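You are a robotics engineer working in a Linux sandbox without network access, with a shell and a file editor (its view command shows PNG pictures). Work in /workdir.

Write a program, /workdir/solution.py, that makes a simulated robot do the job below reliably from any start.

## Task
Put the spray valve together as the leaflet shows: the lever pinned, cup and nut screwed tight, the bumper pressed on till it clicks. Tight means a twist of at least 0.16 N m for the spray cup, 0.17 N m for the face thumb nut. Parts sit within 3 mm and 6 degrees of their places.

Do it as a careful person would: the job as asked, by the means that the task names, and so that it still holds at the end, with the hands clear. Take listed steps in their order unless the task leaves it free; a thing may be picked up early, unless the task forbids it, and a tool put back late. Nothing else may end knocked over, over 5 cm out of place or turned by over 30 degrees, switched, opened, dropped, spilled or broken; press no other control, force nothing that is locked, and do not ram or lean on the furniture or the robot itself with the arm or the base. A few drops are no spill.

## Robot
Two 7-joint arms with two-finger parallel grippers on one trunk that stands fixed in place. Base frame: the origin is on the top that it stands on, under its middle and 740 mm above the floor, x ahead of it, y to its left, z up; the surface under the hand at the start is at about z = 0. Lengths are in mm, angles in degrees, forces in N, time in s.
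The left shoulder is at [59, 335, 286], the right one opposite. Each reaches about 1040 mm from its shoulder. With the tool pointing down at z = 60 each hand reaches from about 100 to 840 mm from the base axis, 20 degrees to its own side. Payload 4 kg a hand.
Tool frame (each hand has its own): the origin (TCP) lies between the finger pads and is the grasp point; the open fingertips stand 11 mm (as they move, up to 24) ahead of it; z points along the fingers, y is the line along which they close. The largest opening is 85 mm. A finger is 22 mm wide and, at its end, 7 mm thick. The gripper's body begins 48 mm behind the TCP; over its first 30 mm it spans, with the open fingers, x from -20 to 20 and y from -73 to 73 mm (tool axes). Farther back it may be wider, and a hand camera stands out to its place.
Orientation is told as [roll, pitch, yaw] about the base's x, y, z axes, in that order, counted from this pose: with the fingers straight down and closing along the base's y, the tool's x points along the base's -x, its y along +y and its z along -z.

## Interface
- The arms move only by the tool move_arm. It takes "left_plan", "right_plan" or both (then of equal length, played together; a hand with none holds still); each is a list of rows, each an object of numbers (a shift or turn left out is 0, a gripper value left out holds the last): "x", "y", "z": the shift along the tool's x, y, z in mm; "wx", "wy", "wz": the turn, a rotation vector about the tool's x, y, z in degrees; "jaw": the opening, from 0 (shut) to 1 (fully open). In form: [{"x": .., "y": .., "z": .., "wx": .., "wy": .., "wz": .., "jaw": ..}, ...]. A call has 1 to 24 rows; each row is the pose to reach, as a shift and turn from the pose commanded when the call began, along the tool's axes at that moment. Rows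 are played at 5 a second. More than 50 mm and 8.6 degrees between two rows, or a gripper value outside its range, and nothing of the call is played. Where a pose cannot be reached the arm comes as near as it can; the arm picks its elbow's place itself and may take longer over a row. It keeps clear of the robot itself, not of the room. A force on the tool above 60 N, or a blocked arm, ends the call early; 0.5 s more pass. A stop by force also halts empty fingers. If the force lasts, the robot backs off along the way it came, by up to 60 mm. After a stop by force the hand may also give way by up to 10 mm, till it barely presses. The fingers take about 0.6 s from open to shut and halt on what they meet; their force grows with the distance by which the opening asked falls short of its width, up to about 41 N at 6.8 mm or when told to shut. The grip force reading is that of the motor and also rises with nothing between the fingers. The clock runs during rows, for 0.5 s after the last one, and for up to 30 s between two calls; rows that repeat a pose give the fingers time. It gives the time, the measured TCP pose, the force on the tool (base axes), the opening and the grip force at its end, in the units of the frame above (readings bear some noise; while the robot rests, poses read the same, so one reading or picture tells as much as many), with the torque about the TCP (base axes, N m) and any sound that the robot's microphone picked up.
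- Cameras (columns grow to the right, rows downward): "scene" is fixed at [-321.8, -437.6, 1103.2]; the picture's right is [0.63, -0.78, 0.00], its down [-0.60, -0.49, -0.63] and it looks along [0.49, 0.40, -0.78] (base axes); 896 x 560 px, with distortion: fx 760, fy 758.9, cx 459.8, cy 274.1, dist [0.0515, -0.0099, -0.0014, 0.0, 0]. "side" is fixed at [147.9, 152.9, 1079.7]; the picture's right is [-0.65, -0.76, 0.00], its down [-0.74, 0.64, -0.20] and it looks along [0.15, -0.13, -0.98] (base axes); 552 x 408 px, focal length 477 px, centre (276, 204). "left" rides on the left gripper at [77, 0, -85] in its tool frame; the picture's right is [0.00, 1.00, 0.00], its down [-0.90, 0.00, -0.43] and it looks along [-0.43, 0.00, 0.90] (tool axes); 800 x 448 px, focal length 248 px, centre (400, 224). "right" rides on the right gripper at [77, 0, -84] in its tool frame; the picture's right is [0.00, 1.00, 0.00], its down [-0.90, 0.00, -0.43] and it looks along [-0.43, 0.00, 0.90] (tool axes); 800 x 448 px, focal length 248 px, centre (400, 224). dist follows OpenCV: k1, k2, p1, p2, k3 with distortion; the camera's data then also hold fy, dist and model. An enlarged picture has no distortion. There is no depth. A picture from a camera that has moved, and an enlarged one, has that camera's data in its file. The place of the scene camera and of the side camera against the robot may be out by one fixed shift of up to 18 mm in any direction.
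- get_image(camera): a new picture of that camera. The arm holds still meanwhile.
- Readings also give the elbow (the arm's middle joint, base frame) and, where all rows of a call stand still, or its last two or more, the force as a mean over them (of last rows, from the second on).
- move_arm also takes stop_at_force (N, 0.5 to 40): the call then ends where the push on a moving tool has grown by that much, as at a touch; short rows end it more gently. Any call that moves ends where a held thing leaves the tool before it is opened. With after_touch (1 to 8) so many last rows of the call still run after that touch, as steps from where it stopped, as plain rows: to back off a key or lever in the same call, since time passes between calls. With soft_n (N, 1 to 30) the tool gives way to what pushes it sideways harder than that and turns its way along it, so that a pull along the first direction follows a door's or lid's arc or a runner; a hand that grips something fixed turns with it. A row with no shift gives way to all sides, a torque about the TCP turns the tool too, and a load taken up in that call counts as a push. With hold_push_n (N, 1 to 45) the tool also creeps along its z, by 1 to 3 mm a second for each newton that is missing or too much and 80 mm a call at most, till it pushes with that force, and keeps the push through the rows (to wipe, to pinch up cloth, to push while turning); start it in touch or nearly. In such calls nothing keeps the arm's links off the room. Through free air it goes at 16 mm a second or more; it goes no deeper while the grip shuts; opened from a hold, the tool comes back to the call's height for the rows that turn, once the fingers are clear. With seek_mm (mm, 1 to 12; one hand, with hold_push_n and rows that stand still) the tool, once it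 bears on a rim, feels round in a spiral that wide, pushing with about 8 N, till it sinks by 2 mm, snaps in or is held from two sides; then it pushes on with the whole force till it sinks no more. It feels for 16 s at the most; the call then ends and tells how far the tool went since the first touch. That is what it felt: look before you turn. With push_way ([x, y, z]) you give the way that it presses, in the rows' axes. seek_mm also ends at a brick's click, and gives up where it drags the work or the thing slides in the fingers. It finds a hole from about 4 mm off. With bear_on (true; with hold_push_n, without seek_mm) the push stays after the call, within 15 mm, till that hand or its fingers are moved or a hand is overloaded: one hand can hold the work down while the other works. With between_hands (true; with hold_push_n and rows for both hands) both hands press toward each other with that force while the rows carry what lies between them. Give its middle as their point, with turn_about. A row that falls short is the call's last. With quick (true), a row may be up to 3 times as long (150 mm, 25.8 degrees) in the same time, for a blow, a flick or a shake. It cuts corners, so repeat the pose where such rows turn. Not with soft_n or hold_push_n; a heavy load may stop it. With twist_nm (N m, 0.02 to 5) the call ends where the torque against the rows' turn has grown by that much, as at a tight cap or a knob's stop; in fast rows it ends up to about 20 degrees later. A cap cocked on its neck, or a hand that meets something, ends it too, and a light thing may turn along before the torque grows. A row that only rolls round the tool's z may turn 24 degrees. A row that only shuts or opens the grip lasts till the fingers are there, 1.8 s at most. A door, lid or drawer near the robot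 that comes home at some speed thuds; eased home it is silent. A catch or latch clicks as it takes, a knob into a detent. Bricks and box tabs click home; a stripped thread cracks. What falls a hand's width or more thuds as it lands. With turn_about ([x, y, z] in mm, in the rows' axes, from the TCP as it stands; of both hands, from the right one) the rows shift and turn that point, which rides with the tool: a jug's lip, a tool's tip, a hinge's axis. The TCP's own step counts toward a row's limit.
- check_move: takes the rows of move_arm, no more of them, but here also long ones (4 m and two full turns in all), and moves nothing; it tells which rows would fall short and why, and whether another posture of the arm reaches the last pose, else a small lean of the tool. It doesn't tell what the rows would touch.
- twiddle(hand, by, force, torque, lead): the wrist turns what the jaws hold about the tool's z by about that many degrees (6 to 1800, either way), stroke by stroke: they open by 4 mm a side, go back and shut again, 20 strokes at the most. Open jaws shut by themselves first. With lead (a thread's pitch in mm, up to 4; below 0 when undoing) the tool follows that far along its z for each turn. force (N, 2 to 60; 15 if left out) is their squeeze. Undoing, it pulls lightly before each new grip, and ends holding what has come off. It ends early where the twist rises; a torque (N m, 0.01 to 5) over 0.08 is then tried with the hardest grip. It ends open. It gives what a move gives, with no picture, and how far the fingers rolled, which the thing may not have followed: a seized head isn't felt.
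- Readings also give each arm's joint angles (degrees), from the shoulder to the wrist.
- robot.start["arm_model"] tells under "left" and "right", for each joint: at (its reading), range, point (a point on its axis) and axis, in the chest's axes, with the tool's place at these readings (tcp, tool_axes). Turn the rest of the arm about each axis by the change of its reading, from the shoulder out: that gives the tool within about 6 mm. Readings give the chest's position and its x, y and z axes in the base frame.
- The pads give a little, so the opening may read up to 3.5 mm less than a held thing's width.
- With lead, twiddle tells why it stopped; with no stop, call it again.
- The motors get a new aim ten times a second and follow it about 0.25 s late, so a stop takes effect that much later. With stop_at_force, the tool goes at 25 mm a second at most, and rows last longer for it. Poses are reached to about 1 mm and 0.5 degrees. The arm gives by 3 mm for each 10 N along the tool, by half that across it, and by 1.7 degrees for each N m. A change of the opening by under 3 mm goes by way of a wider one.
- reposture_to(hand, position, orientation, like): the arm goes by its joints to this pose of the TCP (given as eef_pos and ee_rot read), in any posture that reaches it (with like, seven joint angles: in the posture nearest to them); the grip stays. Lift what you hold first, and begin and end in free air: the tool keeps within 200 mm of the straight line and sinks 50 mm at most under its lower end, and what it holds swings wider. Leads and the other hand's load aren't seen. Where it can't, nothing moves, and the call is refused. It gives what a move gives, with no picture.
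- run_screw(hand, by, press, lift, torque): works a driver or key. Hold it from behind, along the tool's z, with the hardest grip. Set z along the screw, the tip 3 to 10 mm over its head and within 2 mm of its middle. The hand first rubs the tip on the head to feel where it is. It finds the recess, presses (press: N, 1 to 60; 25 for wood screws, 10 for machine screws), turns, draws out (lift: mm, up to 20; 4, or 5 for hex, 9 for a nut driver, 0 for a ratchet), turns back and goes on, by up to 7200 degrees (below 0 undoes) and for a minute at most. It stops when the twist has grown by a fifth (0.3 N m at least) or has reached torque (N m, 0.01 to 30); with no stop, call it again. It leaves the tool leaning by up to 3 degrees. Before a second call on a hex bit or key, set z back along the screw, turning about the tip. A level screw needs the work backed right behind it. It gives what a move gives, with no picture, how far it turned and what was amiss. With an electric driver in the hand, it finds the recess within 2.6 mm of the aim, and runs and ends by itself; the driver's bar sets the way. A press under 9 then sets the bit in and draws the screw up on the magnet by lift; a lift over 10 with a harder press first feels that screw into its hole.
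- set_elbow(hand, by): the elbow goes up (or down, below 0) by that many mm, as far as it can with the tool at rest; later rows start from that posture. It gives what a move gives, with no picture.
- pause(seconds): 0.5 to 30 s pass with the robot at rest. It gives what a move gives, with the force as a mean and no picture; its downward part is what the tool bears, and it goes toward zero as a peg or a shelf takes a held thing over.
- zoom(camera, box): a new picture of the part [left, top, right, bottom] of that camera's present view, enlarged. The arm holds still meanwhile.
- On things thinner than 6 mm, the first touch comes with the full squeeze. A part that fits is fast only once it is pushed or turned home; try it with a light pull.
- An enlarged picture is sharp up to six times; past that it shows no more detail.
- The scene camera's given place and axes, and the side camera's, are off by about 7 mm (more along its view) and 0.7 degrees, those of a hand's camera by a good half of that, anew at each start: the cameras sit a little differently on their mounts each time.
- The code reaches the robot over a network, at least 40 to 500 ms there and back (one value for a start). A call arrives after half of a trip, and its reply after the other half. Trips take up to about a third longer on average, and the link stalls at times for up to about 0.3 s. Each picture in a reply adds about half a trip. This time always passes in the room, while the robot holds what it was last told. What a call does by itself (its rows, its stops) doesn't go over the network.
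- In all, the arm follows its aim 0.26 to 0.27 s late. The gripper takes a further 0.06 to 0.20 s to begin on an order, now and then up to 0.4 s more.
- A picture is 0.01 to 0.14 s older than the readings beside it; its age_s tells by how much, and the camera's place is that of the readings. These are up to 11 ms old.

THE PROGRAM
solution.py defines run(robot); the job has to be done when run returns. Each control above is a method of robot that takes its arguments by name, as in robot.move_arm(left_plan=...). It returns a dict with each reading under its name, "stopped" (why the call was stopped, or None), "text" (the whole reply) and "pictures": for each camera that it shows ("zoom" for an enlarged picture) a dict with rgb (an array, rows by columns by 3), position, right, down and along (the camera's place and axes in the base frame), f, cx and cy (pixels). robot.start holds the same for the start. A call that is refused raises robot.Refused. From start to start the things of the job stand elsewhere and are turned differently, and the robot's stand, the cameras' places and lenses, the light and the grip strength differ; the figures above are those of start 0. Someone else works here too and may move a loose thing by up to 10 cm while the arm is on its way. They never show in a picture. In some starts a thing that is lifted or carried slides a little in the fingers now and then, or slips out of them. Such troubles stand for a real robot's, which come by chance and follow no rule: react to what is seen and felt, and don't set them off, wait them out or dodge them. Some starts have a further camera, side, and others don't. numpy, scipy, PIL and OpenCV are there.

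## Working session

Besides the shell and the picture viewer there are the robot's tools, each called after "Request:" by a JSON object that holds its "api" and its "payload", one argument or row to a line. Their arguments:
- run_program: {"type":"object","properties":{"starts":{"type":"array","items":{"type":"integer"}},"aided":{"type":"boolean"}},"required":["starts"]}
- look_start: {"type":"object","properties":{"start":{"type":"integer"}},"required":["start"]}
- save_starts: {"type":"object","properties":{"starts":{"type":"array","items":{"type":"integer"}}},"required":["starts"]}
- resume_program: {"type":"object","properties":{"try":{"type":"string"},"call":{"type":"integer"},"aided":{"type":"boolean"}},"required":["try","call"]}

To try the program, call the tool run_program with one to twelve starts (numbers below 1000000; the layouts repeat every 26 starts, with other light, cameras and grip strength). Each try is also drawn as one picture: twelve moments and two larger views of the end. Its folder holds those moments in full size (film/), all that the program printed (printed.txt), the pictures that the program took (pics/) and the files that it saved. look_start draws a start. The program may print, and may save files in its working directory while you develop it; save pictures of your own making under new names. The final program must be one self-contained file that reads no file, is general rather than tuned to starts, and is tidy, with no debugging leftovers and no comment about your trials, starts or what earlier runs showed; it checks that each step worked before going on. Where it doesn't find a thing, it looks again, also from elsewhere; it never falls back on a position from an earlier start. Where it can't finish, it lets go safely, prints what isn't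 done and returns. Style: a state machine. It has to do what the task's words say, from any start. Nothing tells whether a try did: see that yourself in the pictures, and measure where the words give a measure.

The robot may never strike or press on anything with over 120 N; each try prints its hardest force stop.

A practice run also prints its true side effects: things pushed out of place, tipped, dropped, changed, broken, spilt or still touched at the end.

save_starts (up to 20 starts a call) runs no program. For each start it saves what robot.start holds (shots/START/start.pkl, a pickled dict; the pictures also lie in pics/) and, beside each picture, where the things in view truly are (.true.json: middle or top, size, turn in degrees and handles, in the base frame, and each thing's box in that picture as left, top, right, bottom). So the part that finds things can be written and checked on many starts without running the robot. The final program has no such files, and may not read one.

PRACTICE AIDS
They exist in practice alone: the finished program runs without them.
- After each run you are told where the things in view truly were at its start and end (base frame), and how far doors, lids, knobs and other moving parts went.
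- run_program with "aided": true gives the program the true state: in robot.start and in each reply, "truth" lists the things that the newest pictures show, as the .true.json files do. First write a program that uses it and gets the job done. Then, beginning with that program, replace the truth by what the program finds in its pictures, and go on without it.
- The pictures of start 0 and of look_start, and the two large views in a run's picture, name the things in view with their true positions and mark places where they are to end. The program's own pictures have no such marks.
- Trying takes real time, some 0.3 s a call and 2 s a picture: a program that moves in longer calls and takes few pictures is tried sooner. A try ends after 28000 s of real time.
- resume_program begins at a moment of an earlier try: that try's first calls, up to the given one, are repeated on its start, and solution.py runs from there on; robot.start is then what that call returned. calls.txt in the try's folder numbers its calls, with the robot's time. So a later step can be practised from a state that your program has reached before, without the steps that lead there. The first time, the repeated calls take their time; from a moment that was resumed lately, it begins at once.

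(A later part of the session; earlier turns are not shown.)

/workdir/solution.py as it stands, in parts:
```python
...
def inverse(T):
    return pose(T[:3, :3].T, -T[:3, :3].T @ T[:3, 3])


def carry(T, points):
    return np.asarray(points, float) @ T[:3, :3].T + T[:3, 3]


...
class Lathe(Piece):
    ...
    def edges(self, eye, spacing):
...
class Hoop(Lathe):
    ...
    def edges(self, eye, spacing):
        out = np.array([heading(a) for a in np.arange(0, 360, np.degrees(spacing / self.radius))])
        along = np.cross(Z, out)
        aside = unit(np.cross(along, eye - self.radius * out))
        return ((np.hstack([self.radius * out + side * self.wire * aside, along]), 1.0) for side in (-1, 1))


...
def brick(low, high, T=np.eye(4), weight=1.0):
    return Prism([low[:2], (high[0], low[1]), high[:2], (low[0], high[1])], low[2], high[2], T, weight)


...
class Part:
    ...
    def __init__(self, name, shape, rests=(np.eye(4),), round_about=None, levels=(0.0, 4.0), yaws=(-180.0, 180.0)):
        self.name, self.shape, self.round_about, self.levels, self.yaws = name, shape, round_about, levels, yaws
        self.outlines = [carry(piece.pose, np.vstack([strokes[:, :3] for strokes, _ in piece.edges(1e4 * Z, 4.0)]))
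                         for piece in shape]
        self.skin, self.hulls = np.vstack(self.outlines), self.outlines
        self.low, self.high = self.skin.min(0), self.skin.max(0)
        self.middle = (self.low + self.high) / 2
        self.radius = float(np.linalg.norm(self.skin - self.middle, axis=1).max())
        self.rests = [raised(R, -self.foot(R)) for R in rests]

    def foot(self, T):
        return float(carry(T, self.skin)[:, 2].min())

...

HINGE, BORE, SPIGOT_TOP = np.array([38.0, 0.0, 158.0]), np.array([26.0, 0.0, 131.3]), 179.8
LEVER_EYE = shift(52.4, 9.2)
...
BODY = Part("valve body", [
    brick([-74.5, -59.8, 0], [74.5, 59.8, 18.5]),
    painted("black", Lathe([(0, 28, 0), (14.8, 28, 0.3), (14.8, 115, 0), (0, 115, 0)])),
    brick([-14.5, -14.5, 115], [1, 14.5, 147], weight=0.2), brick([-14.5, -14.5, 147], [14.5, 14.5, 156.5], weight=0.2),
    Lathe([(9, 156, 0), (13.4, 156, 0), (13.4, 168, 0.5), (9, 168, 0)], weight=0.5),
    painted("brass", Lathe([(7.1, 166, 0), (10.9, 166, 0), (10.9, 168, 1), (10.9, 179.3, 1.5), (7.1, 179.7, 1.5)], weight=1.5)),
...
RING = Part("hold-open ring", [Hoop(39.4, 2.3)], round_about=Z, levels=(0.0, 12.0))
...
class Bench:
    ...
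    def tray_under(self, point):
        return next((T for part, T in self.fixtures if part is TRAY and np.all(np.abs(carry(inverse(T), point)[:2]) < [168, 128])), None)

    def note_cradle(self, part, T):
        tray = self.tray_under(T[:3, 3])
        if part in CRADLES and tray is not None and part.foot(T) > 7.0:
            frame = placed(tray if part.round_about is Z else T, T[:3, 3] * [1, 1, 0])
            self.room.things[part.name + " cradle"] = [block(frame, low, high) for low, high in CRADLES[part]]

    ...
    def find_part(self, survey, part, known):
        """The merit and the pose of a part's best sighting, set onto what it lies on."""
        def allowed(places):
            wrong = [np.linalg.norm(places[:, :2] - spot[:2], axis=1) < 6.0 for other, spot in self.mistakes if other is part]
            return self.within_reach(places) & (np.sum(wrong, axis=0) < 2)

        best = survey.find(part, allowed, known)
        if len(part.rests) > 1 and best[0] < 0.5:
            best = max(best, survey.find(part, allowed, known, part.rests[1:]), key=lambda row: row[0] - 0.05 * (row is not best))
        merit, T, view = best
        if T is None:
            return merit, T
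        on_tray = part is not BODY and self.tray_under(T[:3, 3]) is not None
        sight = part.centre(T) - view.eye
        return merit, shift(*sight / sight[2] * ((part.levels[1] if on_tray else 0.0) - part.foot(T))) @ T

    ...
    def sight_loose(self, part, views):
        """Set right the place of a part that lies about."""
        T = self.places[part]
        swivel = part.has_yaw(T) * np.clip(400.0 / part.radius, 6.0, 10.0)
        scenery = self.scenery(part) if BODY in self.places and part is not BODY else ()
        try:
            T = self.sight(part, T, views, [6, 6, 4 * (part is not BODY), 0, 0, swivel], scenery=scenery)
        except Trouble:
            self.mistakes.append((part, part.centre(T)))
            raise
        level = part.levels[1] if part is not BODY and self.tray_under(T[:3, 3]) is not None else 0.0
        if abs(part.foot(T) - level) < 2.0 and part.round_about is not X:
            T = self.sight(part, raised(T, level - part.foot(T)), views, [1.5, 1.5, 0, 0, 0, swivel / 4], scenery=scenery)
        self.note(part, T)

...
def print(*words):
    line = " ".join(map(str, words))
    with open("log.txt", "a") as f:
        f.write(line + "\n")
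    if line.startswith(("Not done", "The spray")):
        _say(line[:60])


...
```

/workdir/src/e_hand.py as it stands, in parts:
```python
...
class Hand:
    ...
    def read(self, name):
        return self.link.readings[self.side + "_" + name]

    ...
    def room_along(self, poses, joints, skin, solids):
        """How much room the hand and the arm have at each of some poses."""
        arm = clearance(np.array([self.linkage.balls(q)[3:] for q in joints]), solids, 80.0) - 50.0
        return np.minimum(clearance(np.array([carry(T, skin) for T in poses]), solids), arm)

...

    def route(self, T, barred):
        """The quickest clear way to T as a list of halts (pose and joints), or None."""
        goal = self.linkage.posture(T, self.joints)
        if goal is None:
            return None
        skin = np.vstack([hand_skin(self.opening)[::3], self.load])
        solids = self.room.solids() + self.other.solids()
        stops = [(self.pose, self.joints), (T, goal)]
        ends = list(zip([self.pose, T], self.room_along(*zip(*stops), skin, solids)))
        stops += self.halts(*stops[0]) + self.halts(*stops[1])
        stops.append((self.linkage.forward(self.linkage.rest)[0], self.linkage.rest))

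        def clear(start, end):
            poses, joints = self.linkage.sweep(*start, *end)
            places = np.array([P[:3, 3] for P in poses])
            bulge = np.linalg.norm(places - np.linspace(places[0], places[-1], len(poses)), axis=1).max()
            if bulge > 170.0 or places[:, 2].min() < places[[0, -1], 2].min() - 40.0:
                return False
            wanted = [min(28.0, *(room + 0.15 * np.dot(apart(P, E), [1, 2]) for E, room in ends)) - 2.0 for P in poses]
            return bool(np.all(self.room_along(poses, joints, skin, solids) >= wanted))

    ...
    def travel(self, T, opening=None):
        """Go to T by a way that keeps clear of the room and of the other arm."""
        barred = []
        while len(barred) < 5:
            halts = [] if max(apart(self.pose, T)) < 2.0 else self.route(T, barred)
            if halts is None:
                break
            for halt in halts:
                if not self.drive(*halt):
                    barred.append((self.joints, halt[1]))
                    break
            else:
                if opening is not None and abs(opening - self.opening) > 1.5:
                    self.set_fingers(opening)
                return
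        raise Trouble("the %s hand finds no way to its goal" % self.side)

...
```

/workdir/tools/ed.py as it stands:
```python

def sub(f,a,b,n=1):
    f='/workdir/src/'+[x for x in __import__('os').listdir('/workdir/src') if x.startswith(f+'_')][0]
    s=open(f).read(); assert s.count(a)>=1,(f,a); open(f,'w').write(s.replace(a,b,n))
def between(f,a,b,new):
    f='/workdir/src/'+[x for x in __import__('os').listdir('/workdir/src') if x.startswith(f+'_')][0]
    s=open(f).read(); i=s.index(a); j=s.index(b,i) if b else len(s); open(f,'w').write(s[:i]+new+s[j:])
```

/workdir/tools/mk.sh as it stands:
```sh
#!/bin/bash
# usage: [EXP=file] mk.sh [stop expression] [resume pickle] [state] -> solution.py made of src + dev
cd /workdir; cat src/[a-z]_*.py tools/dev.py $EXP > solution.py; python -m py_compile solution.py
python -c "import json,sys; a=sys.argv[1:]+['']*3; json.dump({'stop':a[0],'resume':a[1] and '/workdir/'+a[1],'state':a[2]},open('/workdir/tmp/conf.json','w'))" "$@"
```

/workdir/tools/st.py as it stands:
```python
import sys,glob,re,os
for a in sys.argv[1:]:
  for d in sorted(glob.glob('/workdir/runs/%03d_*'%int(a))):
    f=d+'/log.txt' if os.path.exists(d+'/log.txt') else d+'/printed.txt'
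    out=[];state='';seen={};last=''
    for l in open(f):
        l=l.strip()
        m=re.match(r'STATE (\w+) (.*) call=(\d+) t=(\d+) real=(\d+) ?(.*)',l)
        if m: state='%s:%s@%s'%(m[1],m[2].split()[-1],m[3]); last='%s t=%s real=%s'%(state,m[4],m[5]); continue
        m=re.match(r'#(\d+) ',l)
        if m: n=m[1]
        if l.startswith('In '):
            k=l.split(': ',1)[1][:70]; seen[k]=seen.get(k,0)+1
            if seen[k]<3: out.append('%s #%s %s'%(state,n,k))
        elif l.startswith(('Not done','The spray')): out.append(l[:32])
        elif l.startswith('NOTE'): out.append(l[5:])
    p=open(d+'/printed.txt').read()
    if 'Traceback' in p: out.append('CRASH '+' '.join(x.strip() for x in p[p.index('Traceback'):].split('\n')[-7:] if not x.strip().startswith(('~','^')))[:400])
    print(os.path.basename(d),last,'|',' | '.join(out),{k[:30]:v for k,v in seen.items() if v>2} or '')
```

```bash
cd /workdir; cat src/i_finding.py; grep -n "class Hoop" -A22 src/f_shapes.py
```

```text
# ----------------------------------------------------------------- finding

PAINTS = ("plain", "white", "grey", "black", "green", "red", "orange", "brass")


def paint_maps(rgb, whole=None):
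    """For each paint, how much each pixel looks like it (0 to 1); whole: the picture that rgb is a piece of."""
    hue, saturation, value = cv2.split(cv2.cvtColor(cv2.blur(rgb, (2, 2)).astype(np.float32), cv2.COLOR_RGB2HSV))
    bright = np.percentile((rgb if whole is None else whole)[::6, ::6].max(2), 85)

    def ramp(x, nothing, full):
        return np.clip((x - nothing) / (full - nothing), 0.0, 1.0)

    def tint(first, last):
        return vivid * ramp(np.abs(wrap(hue - (first + last) / 2)), (last - first) / 2 + 4.0, (last - first) / 2)

    vivid = ramp(saturation, 0.28, 0.42) * ramp(value, 15.0, 30.0)
    plain = 1.0 - vivid
    return [plain, plain * ramp(value, 0.6 * bright, 0.8 * bright), plain * ramp(value, 0.8 * bright, 0.7 * bright),
            plain * ramp(value, 90.0, 60.0), tint(125, 170), tint(-10, 10), tint(12, 27), tint(34, 64)]


def surface(part, T, eye, count=26):
    """Where sight lines on a grid over the part meet it, the paint there (-1 where they pass by) and their gaps to it."""
    centre = part.centre(T)
    along = unit(centre - eye)
    across = swing(Z, along)[:3, :2]
    flat = (carry(T, part.skin) - centre) @ across
    margin = 0.2 * np.ptp(flat, axis=0).min() + 2.0
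    low, high = flat.min(0) - margin, flat.max(0) + margin
    step = np.sqrt(np.prod(high - low)) / count
    grid = np.stack(np.meshgrid(*(np.arange(a, b, step) for a, b in zip(low, high))), -1)
    targets = centre + grid.reshape(-1, 2) @ across.T
    depths = np.linspace(-part.radius, part.radius, int(np.clip(2.0 * part.radius, 30, 120)))
    steps = targets[:, None] + depths[:, None] * unit(targets - eye)[:, None]
    paints = np.full(steps.shape[:2], -1)
    for piece in part.shape:
        paints[piece.holds(carry(piece.inverse @ inverse(T), steps))] = PAINTS.index(piece.paint)
    each, first = np.arange(len(steps)), (paints >= 0).argmax(1)
    paints = paints[each, first]
    gaps = ndimage.distance_transform_edt(paints.reshape(grid.shape[:2]) < 0).ravel() * step
    near = gaps <= max(margin, step)
    return np.where(paints[:, None] >= 0, steps[each, first], targets)[near], paints[near], gaps[near]


def paint_tests(paints, gaps):
    """Rows of (point, paint, weight): each paint should lie where the part shows it, a vivid one not beside it."""
    tests = []
    for paint in np.unique(paints[paints >= 0]):
        inside, beside = np.flatnonzero(paints == paint), np.flatnonzero(gaps > 1.0)
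        share = 1.0 if paint == 0 else 2.0
        tests += [(k, paint, share / len(inside)) for k in inside]
        tests += [(k, paint, -share / len(beside)) for k in beside if PAINTS[paint] not in ("plain", "white")]
    tests = np.array(tests or [(0, 0, 1.0)])
    return tests[:, 0].astype(int), tests[:, 1].astype(int), tests[:, 2] / np.maximum(tests[:, 2], 0).sum()


def likeness(part, T, view, scenery=()):
    """How well a view's colours agree with the part at a pose (1 at best)."""
    points, paints, gaps = surface(part, T, view.eye)
    seen = view.contains(view.project(points)) & ~hidden(points, view.eye, [*scenery, *fingers_in(view)])
    if not np.any(paints[seen] >= 0):
        return 1.0 if np.all(paints < 0) else 0.0
    index, paint, weights = paint_tests(paints[seen], gaps[seen])
    values = np.array([sample(image, view.project(points[seen])) for image in view.paints])
    return float(max(values[paint, index] @ weights, 0.0))


class Chart:
    """A view redrawn as if its camera had looked straight down, ready to be searched; pixel: its size on the table."""
    BORDER = 100

    def __init__(self, view, pixel):
        self.eye, self.pixel = view.eye, pixel
        corners = view.on_level(np.array([(0, 0), (0, 1), (1, 0), (1, 1)]) * view.size, 0.0)[:, :2]
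        self.low = np.maximum(corners.min(0), self.eye[:2] - self.eye[2] * 1.1)
        high = np.minimum(corners.max(0), self.eye[:2] + self.eye[2] * 1.1)
        x, y = np.meshgrid(*(np.arange(a, b, pixel, dtype=np.float32) for a, b in zip(self.low, high)))
        pixels = view.project(np.stack([x, y, 0 * x], -1)).astype(np.float32)
        self.inside = view.contains(pixels)
        soft = cv2.GaussianBlur(view.rgb, (0, 0), max(0.4 * pixel * view.focal[0] / self.eye[2], 0.3))
        rgb = cv2.remap(soft, pixels, None, cv2.INTER_LINEAR, borderMode=cv2.BORDER_REPLICATE)
        maps = (*Edges(rgb, 0.8).nearness(3.0), *paint_maps(rgb))
        self.maps = np.array([np.pad(np.uint8(255.0 * m * self.inside), self.BORDER) for m in maps])

    def template(self, part, T):
        """Points that stand for a part seen from above: on edges (with their normals), then on paints; their weights."""
        above = View({"position": part.centre(T) * [1, 1, 0] + self.eye[2] * Z, "right": X, "down": -Y, "along": -Z,
                      "f": 100.0, "cx": 200.0, "cy": 200.0, "rgb": np.zeros((400, 400, 3))})
        points, directions, weights, _ = contour(part.shape, T, above, part.radius / 25.0)
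        keep = np.linspace(0, len(points) - 1, min(len(points), 72)).astype(int)
        normals = np.array([bearing(d) + 90.0 for d in directions[keep] @ T[:3, :3].T])
        spots, paints, gaps = surface(part, T, above.eye, 13)
        index, paint, shares = paint_tests(paints, gaps)
        weights = np.concatenate([weights[keep] / weights[keep].sum(), 0.6 * shares]) / 1.6 / 255.0
        return np.vstack([carry(T, points[keep]), spots[index]]), normals, Edges.BINS + paint, weights.astype(np.float32)

    def scan(self, part, rest, allowed, count=4):
        """The likeliest poses of a part that lies so, with scores; allowed tells of places whether it may be there."""
        rest = shift(*-part.centre(rest)[:2], np.mean(part.levels)) @ rest
        points, normals, paints, weights = self.template(part, rest)
        gains = self.eye[2] / (self.eye[2] - points[:, 2:]) / self.pixel
        wanted = self.inside.copy()
        for paint in np.unique(paints[paints >= Edges.BINS + PAINTS.index("black")]):
            found = cv2.erode(self.maps[paint], np.ones((2, 2)))[self.BORDER:-self.BORDER, self.BORDER:-self.BORDER]
            wanted &= cv2.dilate(found, np.ones((2 * int(part.radius / self.pixel) + 1,) * 2)) > 128
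        cells = np.argwhere(wanted[::2, ::2])
        places = self.eye[:2] + (self.low + 2 * self.pixel * cells[:, ::-1] - self.eye[:2]) / gains.mean() / self.pixel
        free = allowed(np.column_stack([places, np.full(len(places), part.centre(rest)[2])]))
        cells, places = cells[free], places[free]
        if not len(cells):
            return []
        yaws = np.arange(*part.yaws, np.degrees(2.5 * self.pixel / part.radius)) if part.has_yaw(rest) else [0.0]
        strides = np.array([1, self.maps.shape[2]])
        offsets = np.array([np.round(carry(turn(Z, yaw), points)[:, :2] * gains).astype(int) @ strides + self.maps[0].size
                            * np.concatenate([np.round((normals + yaw) / 180.0 * Edges.BINS).astype(int) % Edges.BINS, paints])
                            for yaw in yaws])

        def rate(batch, some):
            bases = (batch[:, None] - self.eye[:2]) * gains[some] + (self.eye[:2] - self.low) / self.pixel + self.BORDER
            bases = np.round(bases).astype(int) @ strides
            return np.stack([self.maps.take(bases + offset[some], mode="clip").astype(np.float32) @ weights[some]
                             for offset in offsets], 1)

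        rough = np.concatenate([rate(places[k:k + 2000], slice(0, None, 5)).max(1) for k in range(0, len(places), 2000)])
        shortlist = np.argsort(-rough)[:2500]
        scores, chosen = rate(places[shortlist], slice(None)), []
        for k in np.argsort(-scores.max(1))[:400]:
            T = shift(*places[shortlist[k]]) @ turn(Z, yaws[scores[k].argmax()]) @ rest
            if len(chosen) < count and all(norm(part.centre(T) - part.centre(U)) > 7.0 * self.pixel for _, U in chosen):
                chosen.append((float(scores[k].max()), T))
        return chosen


class Survey:
    """Some views of the table from above, in which parts are sought."""

    def __init__(self, views):
        self.views, self.charts = views, {}

    def candidates(self, part, rests, allowed, known):
        """Rows of (score, view, pose), the best first; known: parts with their poses, which hide what is behind them."""
        pixel = 0.8 if part.radius < 22.0 or part.round_about is Z else 1.6 if part.radius < 100.0 else 3.2
        found = []
        for view in self.views:
            if (view, pixel) not in self.charts:
                self.charts[view, pixel] = Chart(view, pixel)
            covered = np.zeros(view.size[::-1], np.uint8)
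            for other, T in known:
                for outline in other.hulls:
                    if other is part or carry(T, outline)[:, 2].max() > (20.0 if other.radius > 100.0 else 0.0):
                        cv2.fillConvexPoly(covered, cv2.convexHull(view.project(carry(T, outline)).astype(np.int32)), 1)

            def free(places):
                return allowed(places) & (sample(covered, view.project(places)) == 0)

            found += [(score, view, T) for rest in rests for score, T in self.charts[view, pixel].scan(part, rest, free)]
        return sorted(found, key=lambda row: -row[0]), pixel

    def find(self, part, allowed, known, rests=None):
        """The best sighting of a part: its merit, its pose and the view."""
        best = 0.0, None, None
        found, pixel = self.candidates(part, rests or part.rests[:1], allowed, known)
        for score, view, T in found[:5]:
            if score < 0.8 * found[0][0]:
                break
            for yaw in (0.0, 180.0) if part.has_yaw(T) and np.ptp(part.yaws) > 180.0 else (0.0,):
                frame = shift(*part.centre(T))
                U = about(frame, turn(Z, yaw)) @ T
                spans = [2 * pixel, 2 * pixel, np.ptp(part.levels) / 2, 0, 0, part.has_yaw(T) * 150.0 * pixel / part.radius]
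                window = view.around(carry(U, part.skin), 30)
                window.paints = paint_maps(window.rgb, view.rgb)
                fit = Fit(part.shape, U, [window], spans, frame, grain=max(0.6, 0.4 * pixel))
                merit = fit.support * likeness(part, fit.pose, window)
                best = max(best, (merit, fit.pose, view), key=lambda row: row[0])
        return best
55:class Hoop(Lathe):
56-    """A ring of round wire."""
57-
58-    def __init__(self, radius, wire):
59-        super().__init__([(radius + wire * heading(a)[0], wire * heading(a)[1], 0) for a in range(0, 360, 30)])
60-        self.radius, self.wire = radius, wire
61-
62-    def edges(self, eye, spacing):
63-        out = np.array([heading(a) for a in np.arange(0, 360, np.degrees(spacing / self.radius))])
64-        along = np.cross(Z, out)
65-        aside = unit(np.cross(along, eye - self.radius * out))
66-        return ((np.hstack([self.radius * out + side * self.wire * aside, along]), 1.0) for side in (-1, 1))
67-
68-
69-class Prism(Piece):
70-    """An outline in x and y drawn out from one z to another."""
71-
72-    def __init__(self, outline, first, last, T=np.eye(4), weight=1.0):
73-        super().__init__(outline, T, weight)
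74-        self.ends = first, last
75-
76-    def holds(self, p):
77-        return self.within(p[..., 0], p[..., 1]) & (p[..., 2] > self.ends[0] + 0.15) & (p[..., 2] < self.ends[1] - 0.15)
```

```bash
cd /workdir; sed -n 1,54p src/f_shapes.py | grep -n "class Piece" -A24; cat > tmp/e1.py <<'EOF'
exec(open('tools/ed.py').read())
sub('e','def route(self, T, barred):\n        """The quickest clear way to T as a list of halts (pose and joints), or None."""',
 'def route(self, T, barred, least, growth):\n        """The quickest way to T as a list of halts (pose and joints), or None; the room asked for grows away from its ends."""')
sub('e','ends = list(zip([self.pose, T], self.room_along(*zip(*stops), skin, solids)))','ends = list(zip([self.pose, T], np.minimum(self.room_along(*zip(*stops), skin, solids), least)))')
sub('e','room + 0.15 * np.dot','room + growth * np.dot')
sub('e','self.route(T, barred)\n','self.route(T, barred, 28.0, 0.15) or self.route(T, barred, 7.0, 0.05)\n')
EOF
python tmp/e1.py
```

```text
9:class Piece:
10-    """Something with edges to be seen, which also hides what lies behind it."""
11-    GRID = 8.0
12-    paint = "plain"
13-
14-    def __init__(self, outline, T, weight):
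15-        self.outline, self.pose, self.weight = np.array(outline, float), T, weight
16-        self.inverse = inverse(T)
17-        self.origin = self.outline.min(0) - 1.0
18-        self.mask = np.zeros(((np.ptp(self.outline, axis=0) + 2.0) * self.GRID).astype(int)[::-1], np.uint8)
19-        cv2.fillPoly(self.mask, [np.round((self.outline - self.origin) * self.GRID).astype(np.int32)], 1)
20-        self.mask = cv2.erode(self.mask, np.ones((3, 3), np.uint8))
21-
22-    def within(self, u, v):
23-        columns = np.clip((u - self.origin[0]) * self.GRID + 0.5, 0, self.mask.shape[1] - 1).astype(int)
24-        rows = np.clip((v - self.origin[1]) * self.GRID + 0.5, 0, self.mask.shape[0] - 1).astype(int)
25-        return self.mask[rows, columns] > 0
26-
27-    @staticmethod
28-    def stroke(a, b, spacing):
29-        count = int(norm(b - a) / spacing) + 1
30-        return np.hstack([a + np.outer((np.arange(count) + 0.5) / count, b - a), np.tile(unit(b - a), (count, 1))])
31-
32-
33-class Lathe(Piece):
```

```bash
cd /workdir; cat > tmp/e1.py <<'EOF'
exec(open('tools/ed.py').read())
sub('f','''    @staticmethod
    def stroke(''','''    def skin(self):
        return np.vstack([strokes[:, :3] for strokes, _ in self.edges(1e4 * Z, 4.0)])

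    @staticmethod
    def stroke(''')
sub('f','''        self.radius, self.wire = radius, wire
''','''        self.radius, self.wire = radius, wire

    def skin(self):
        return np.vstack([super().skin() + self.wire * Z, super().skin() - self.wire * Z])
''')
sub('h','''[carry(piece.pose, np.vstack([strokes[:, :3] for strokes, _ in piece.edges(1e4 * Z, 4.0)]))
                         for piece in shape]''','[carry(piece.pose, piece.skin()) for piece in shape]')
sub('k','''    def note_cradle(''','''    def level(self, part, point):
        """The height of what a part lies on at a point."""
        if part is BODY:
            return 0.0
        if BODY in self.places and np.all(np.abs(carry(inverse(self.body), point)[:2]) < BODY.high[:2]):
            return PLATE_TOP
        return 0.0 if self.tray_under(point) is None else part.levels[1]

    def note_cradle(''')
sub('k','''        on_tray = part is not BODY and self.tray_under(T[:3, 3]) is not None
''','')
sub('k','((part.levels[1] if on_tray else 0.0) - part.foot(T))','(self.level(part, T[:3, 3]) - part.foot(T))')
sub('k','level = part.levels[1] if part is not BODY and self.tray_under(T[:3, 3]) is not None else 0.0','level = self.level(part, T[:3, 3])')
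sub('h','HINGE, BORE, SPIGOT_TOP = np.array([38.0, 0.0, 158.0]), np.array([26.0, 0.0, 131.3]), 179.8','HINGE, BORE = np.array([38.0, 0.0, 158.0]), np.array([26.0, 0.0, 131.3])\nPLATE_TOP, SPIGOT_TOP = 18.5, 179.8')
sub('h','brick([-74.5, -59.8, 0], [74.5, 59.8, 18.5])','brick([-74.5, -59.8, 0], [74.5, 59.8, PLATE_TOP])')
EOF
python tmp/e1.py; tools/mk.sh; python -c "
exec(open('solution.py').read()); print(RING.low,RING.high,BODY.high)"
```

```text
(no output)
```

Request:
{"api": "run_program", "payload": {
  "starts": [0,3,6,9],
  "aided": true
}}

```text
start 0: the program ran to its end; ended at 1602 s after 611 calls; force stops 0; side effects: none; picture: runs/044_start0/film.png
truly, at the start (base frame, mm): spray valve body middle [421.0, 144.0, 90.0], turned 163.0 degrees; hold-open ring middle [414.0, 519.0, 15.0], turned -91.0 degrees; valve cartridge middle [291.0, 403.0, 19.0], turned -1.0 degrees; squeeze lever middle [358.0, -79.0, 20.0], turned -90.0 degrees; pivot pin middle [299.0, 510.0, 18.0], turned -91.0 degrees; mesh strainer middle [502.0, 287.0, 7.0], turned 71.0 degrees; flow restrictor middle [541.0, 225.0, 5.0], turned 80.0 degrees; face gasket middle [380.0, -190.0, 15.0], turned -90.0 degrees; spray face middle [261.0, 35.0, 6.0], turned -53.0 degrees; spray cup middle [274.0, -230.0, 27.0], turned -7.0 degrees; face thumb nut middle [490.0, -33.0, 12.0], turned -107.0 degrees; rubber bumper middle [510.0, 381.0, 15.0], turned -46.0 degrees; spray valve leaflet middle [672.0, 149.0, 133.0], turned -90.0 degrees; grey parts tray middle [390.0, -135.0, 7.0], turned -90.0 degrees; grey parts tray middle [383.0, 459.0, 9.0], turned -91.0 degrees
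truly, at the end (base frame, mm): spray valve body middle [352.0, 164.0, 90.0], turned -54.0 degrees; hold-open ring middle [370.0, 178.0, 22.0], turned -170.0 degrees; valve cartridge middle [365.0, 146.0, 130.0], turned 36.0 degrees; squeeze lever middle [379.0, 127.0, 104.0], turned -54.0 degrees; pivot pin middle [368.0, 129.0, 158.0], turned -54.0 degrees; mesh strainer middle [352.0, 164.0, 163.0], turned -6.0 degrees; flow restrictor middle [352.0, 165.0, 175.0], turned 0.0 degrees; face gasket middle [352.0, 165.0, 190.0], turned -9.0 degrees; spray face middle [352.0, 165.0, 198.0], turned 21.0 degrees; spray cup middle [352.0, 164.0, 191.0], turned 79.0 degrees; face thumb nut middle [352.0, 164.0, 212.0], turned -51.0 degrees; rubber bumper middle [352.0, 164.0, 195.0], turned -36.0 degrees; grey parts tray middle [385.0, 469.0, 9.0], turned -91.0 degrees
The spray valve is put together.

start 3: the program ran to its end; ended at 891 s after 324 calls; force stops 0; side effects: none; picture: runs/044_start3/film.png
truly, at the start (base frame, mm): spray valve body middle [396.0, 88.0, 90.0], turned -174.0 degrees; hold-open ring middle [406.0, 488.0, 15.0], turned -97.0 degrees; valve cartridge middle [272.0, 387.0, 19.0], turned -7.0 degrees; squeeze lever middle [358.0, -129.0, 20.0], turned -90.0 degrees; pivot pin middle [292.0, 492.0, 18.0], turned -97.0 degrees; mesh strainer middle [287.0, 139.0, 7.0], turned -94.0 degrees; flow restrictor middle [260.0, 215.0, 5.0], turned 118.0 degrees; face gasket middle [380.0, -240.0, 15.0], turned -90.0 degrees; spray face middle [256.0, -173.0, 10.0], turned 8.0 degrees; spray cup middle [473.0, -186.0, 27.0], turned 116.0 degrees; face thumb nut middle [492.0, -26.0, 8.0], turned -120.0 degrees;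 rubber bumper middle [397.0, 248.0, 11.0], turned -166.0 degrees; grey parts tray middle [390.0, -185.0, 7.0], turned -90.0 degrees; spray valve leaflet middle [672.0, 120.0, 133.0], turned -90.0 degrees; grey parts tray middle [369.0, 432.0, 9.0], turned -97.0 degrees
truly, at the end (base frame, mm): spray valve body middle [407.0, 87.0, 90.0], turned -13.0 degrees; hold-open ring middle [407.0, 88.0, 22.0], turned -75.0 degrees; valve cartridge middle [428.0, 81.0, 130.0], turned 87.0 degrees; squeeze lever middle [452.0, 76.0, 104.0], turned -14.0 degrees; pivot pin middle [442.0, 71.0, 158.0], turned -13.0 degrees; mesh strainer middle [287.0, 139.0, 7.0], turned -94.0 degrees; flow restrictor middle [260.0, 215.0, 5.0], turned 118.0 degrees; face gasket middle [380.0, -240.0, 15.0], turned -90.0 degrees; spray face middle [256.0, -173.0, 10.0], turned 8.0 degrees; spray cup middle [473.0, -186.0, 27.0], turned 116.0 degrees; face thumb nut middle [492.0, -26.0, 8.0], turned -120.0 degrees; rubber bumper middle [397.0, 248.0, 11.0], turned -166.0 degrees; grey parts tray middle [369.0, 432.0, 9.0], turned -97.0 degrees
Not done: mesh strainer, flow restrictor, spray cup, face ga

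start 6: the program ran to its end; ended at 901 s after 342 calls; force stops 0; side effects: none; picture: runs/044_start6/film.png
truly, at the start (base frame, mm): spray valve body middle [249.0, 106.0, 90.0], turned -146.0 degrees; hold-open ring middle [358.0, 453.0, 15.0], turned -91.0 degrees; valve cartridge middle [235.0, 337.0, 19.0], turned -1.0 degrees; squeeze lever middle [286.0, -172.0, 20.0], turned -77.0 degrees; pivot pin middle [244.0, 445.0, 18.0], turned -91.0 degrees; mesh strainer middle [531.0, 400.0, 7.0], turned 152.0 degrees; flow restrictor middle [174.0, 292.0, 9.0], turned -109.0 degrees; face gasket middle [333.0, -274.0, 15.0], turned -77.0 degrees; spray face middle [451.0, 14.0, 6.0], turned 62.0 degrees; spray cup middle [195.0, -270.0, 27.0], turned -128.0 degrees; face thumb nut middle [261.0, -45.0, 8.0], turned 6.0 degrees; rubber bumper middle [418.0, 183.0, 11.0], turned -43.0 degrees; spray valve leaflet middle [625.0, 110.0, 133.0], turned -90.0 degrees; grey parts tray middle [330.0, -218.0, 7.0], turned -77.0 degrees; grey parts tray middle [327.0, 393.0, 9.0], turned -91.0 degrees
truly, at the end (base frame, mm): spray valve body middle [283.0, 78.0, 90.0], turned -1.0 degrees; hold-open ring middle [282.0, 77.0, 22.0], turned 53.0 degrees; valve cartridge middle [305.0, 77.0, 130.0], turned 164.0 degrees; squeeze lever middle [329.0, 77.0, 104.0], turned -2.0 degrees; pivot pin middle [321.0, 70.0, 158.0], turned -1.0 degrees; mesh strainer middle [531.0, 400.0, 7.0], turned 152.0 degrees; flow restrictor middle [174.0, 292.0, 9.0], turned -109.0 degrees; face gasket middle [333.0, -274.0, 15.0], turned -77.0 degrees; spray face middle [451.0, 14.0, 6.0], turned 62.0 degrees; spray cup middle [195.0, -270.0, 27.0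], turned -128.0 degrees; face thumb nut middle [261.0, -45.0, 8.0], turned 6.0 degrees; rubber bumper middle [418.0, 183.0, 11.0], turned -43.0 degrees; grey parts tray middle [327.0, 393.0, 9.0], turned -91.0 degrees
Not done: mesh strainer, flow restrictor, spray cup, face ga

start 9: the program ran to its end; ended at 1239 s after 424 calls; force stops 0; side effects: none; picture: runs/044_start9/film.png
truly, at the start (base frame, mm): spray valve body middle [282.0, 35.0, 90.0], turned -48.0 degrees; hold-open ring middle [420.0, 365.0, 15.0], turned -90.0 degrees; valve cartridge middle [299.0, 248.0, 19.0], turned 0.0 degrees; squeeze lever middle [358.0, -229.0, 20.0], turned -90.0 degrees; pivot pin middle [306.0, 355.0, 18.0], turned -90.0 degrees; mesh strainer middle [503.0, 27.0, 7.0], turned -126.0 degrees; flow restrictor middle [408.0, 446.0, 5.0], turned 67.0 degrees; face gasket middle [380.0, -340.0, 15.0], turned -90.0 degrees; spray face middle [469.0, -44.0, 6.0], turned -84.0 degrees; spray cup middle [478.0, -345.0, 27.0], turned 101.0 degrees; face thumb nut middle [464.0, 83.0, 8.0], turned 167.0 degrees; rubber bumper middle [524.0, 386.0, 15.0], turned -133.0 degrees; grey parts tray middle [390.0, -285.0, 7.0], turned -90.0 degrees; spray valve leaflet middle [675.0, 10.0, 133.0], turned -90.0 degrees; grey parts tray middle [390.0, 305.0, 9.0], turned -90.0 degrees
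truly, at the end (base frame, mm): spray valve body middle [309.0, 60.0, 90.0], turned 0.0 degrees; hold-open ring middle [308.0, 60.0, 22.0], turned -123.0 degrees; valve cartridge middle [331.0, 60.0, 130.0], turned 97.0 degrees; squeeze lever middle [355.0, 60.0, 104.0], turned 0.0 degrees; pivot pin middle [347.0, 53.0, 158.0], turned 0.0 degrees; mesh strainer middle [503.0, 27.0, 7.0], turned -126.0 degrees; flow restrictor middle [408.0, 446.0, 5.0], turned 67.0 degrees; face gasket middle [380.0, -340.0, 15.0], turned -90.0 degrees; spray face middle [469.0, -44.0, 6.0], turned -84.0 degrees; spray cup middle [478.0, -345.0, 27.0], turned 101.0 degrees; face thumb nut middle [464.0, 83.0, 8.0], turned 167.0 degrees; rubber bumper middle [524.0, 386.0, 15.0], turned -133.0 degrees; red tape gun middle [298.0, 710.0, 29.0], turned 0.0 degrees; grey parts tray middle [390.0, 305.0, 9.0], turned -90.0 degrees; grey parts tray middle [390.0, -285.0, 7.0], turned -90.0 degrees
Not done: mesh strainer, flow restrictor, spray cup, face ga
```

```bash
cd /workdir; python tools/st.py 44; grep -E "^STATE|OFFSET" runs/044_start0/log.txt | cut -c1-150
```

```text
044_start0 finish:None@606 t=1591 real=2155 | stand_body:body@14 #21 the right hand met something on its way | start_thread:cup@271 #286 the spray cup has left the fingers | tighten:cup@323 #324 the left hand met something on its way | tighten:nut@482 #483 the left hand met something on its way | The spray valve is put together. 
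044_start3 give_up:strainer@321 t=861 real=1216 | insert_cartridge:cartridge@76 #100 the valve cartridge does not go into its hole | insert_cartridge:cartridge@116 #129 the valve cartridge does not go into its hole | drop_in:strainer@236 #236 no grip suits the mesh strainer as it lies | drop_in:strainer@251 #251 no grip suits the mesh strainer as it lies | Not done: mesh strainer, flow re {'no grip suits the mesh straine': 7}
044_start6 give_up:strainer@337 t=876 real=1228 | push_home:cartridge@104 #125 the valve cartridge does not go home | pin_lever:pin@152 #192 the right hand met something on its way | drop_in:strainer@252 #252 no grip suits the mesh strainer as it lies | drop_in:strainer@267 #267 no grip suits the mesh strainer as it lies | Not done: mesh strainer, flow re {'no grip suits the mesh straine': 7}
044_start9 give_up:strainer@421 t=1204 real=1682 | thread_ring:ring@44 #54 the hold-open ring has left the fingers | insert_cartridge:cartridge@93 #117 the valve cartridge does not go into its hole | insert_cartridge:cartridge@132 #145 the valve cartridge does not go into its hole | pin_lever:pin@239 #251 the squeeze lever has left the fingers | drop_in:strainer@336 #336 no grip suits the mesh strainer as it lies | drop_in:strainer@351 #351 no grip suits the mesh strainer as it lies | Not done: mesh strainer, flow re {'the valve cartridge does not g': 4, 'no grip suits the mesh straine': 7}
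STATE calibrate valve body call=0 t=0 real=0 
STATE survey valve body call=2 t=0 real=9 
STATE stand_body valve body call=14 t=11 real=85 
STATE recover valve body call=21 t=62 real=132 
STATE survey valve body call=23 t=70 real=138 
STATE stand_body valve body call=35 t=83 real=196 
STATE thread_ring hold-open ring call=81 t=215 real=353 
STATE centre_ring hold-open ring call=108 t=277 real=420 ring[-2,0,22]/0
RING OFFSET [-1.89 -1.35 -0.  ]
STATE insert_cartridge valve cartridge call=109 t=277 real=422 ring[-2,0,22]/0
STATE push_home valve cartridge call=136 t=322 real=476 ring[-2,0,22]/0 cart[26,0,131]/92
STATE pin_lever pivot pin call=145 t=337 real=495 ring[-2,0,22]/0 cart[22,0,131]/90
STATE push_home pivot pin call=200 t=469 real=716 leve[88,-2,140]/60 pin[38,-18,158]/92
STATE hang_lever squeeze lever call=209 t=484 real=742 leve[88,-2,140]/60 pin[38,-7,158]/90
LEVER OFFSET [-1.18 -0.24 -0.66] [-0.   -0.   -1.82]
STATE drop_in mesh strainer call=215 t=500 real=765 leve[47,0,104]/2 pin[39,-7,158]/90
STATE check_seat mesh strainer call=239 t=551 real=818 pin[39,-7,158]/90 stra[1,-0,163]/0
SEAT OFFSET [-0.02 -0.62  2.51]
STATE drop_in flow restrictor call=243 t=553 real=827 pin[39,-7,158]/90 stra[1,-0,163]/0
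STATE check_seat flow restrictor call=267 t=590 real=865 stra[1,-0,163]/0 rest[0,0,175]/0
SEAT OFFSET [-0.4   0.63 -0.17]
STATE start_thread spray cup call=271 t=593 real=871 stra[1,-0,163]/0 rest[0,0,175]/0
STATE recover spray cup call=286 t=631 real=914 stra[1,-0,163]/0 rest[0,0,175]/0
STATE survey spray cup call=287 t=636 real=918 stra[1,-0,163]/0 rest[0,0,175]/0
STATE start_thread spray cup call=299 t=652 real=956 stra[1,-0,163]/0 rest[0,0,175]/0
STATE tighten spray cup call=323 t=746 real=1089 rest[1,-1,175]/0 cup[0,0,195]/0
STATE recover spray cup call=324 t=747 real=1090 rest[1,-1,175]/0 cup[0,0,195]/0
STATE survey spray cup call=328 t=761 real=1105 rest[1,-1,175]/0 cup[0,0,195]/0
STATE tighten spray cup call=392 t=895 real=1300 rest[1,-1,175]/0 cup[0,0,195]/0
STATE check_seat spray cup call=406 t=1013 real=1443 rest[1,-1,175]/0 cup[0,0,191]/0
SEAT OFFSET [-0.01  0.02 -0.49]
STATE drop_in face gasket call=410 t=1015 real=1452 rest[1,-1,175]/0 cup[0,0,191]/0
STATE check_seat face gasket call=430 t=1062 real=1513 cup[0,0,191]/0 gask[-1,-1,190]/0
SEAT OFFSET [-0.78 -0.12 -0.05]
STATE drop_in spray face call=434 t=1065 real=1524 cup[0,0,191]/0 gask[-1,-1,190]/0
STATE check_seat spray face call=457 t=1114 real=1582 gask[-1,-1,190]/0 face[0,0,198]/0
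SEAT OFFSET [-0.39  0.4  -0.08]
STATE start_thread face thumb nut call=461 t=1117 real=1590 gask[-1,-1,190]/0 face[0,0,198]/0
STATE tighten face thumb nut call=482 t=1167 real=1660 face[-1,1,198]/0 nut[0,0,217]/0
STATE recover face thumb nut call=483 t=1168 real=1661 face[-1,1,198]/0 nut[0,0,217]/0
STATE survey face thumb nut call=486 t=1182 real=1670 face[-1,1,198]/0 nut[0,0,217]/0
STATE tighten face thumb nut call=550 t=1320 real=1830 face[-1,1,198]/0 nut[0,0,217]/0
STATE check_seat face thumb nut call=569 t=1523 real=2064 face[-1,1,198]/0 nut[0,0,212]/0
SEAT OFFSET [ 0.01 -0.01 -0.35]
STATE press_on rubber bumper call=573 t=1527 real=2072 face[-1,1,198]/0 nut[0,0,212]/0
STATE check_seat rubber bumper call=602 t=1589 real=2144 nut[0,0,212]/0 bump[0,0,195]/0
SEAT OFFSET [ 0.09 -0.54 -1.44]
STATE finish None call=606 t=1591 real=2155 nut[0,0,212]/0 bump[0,0,195]/0
```

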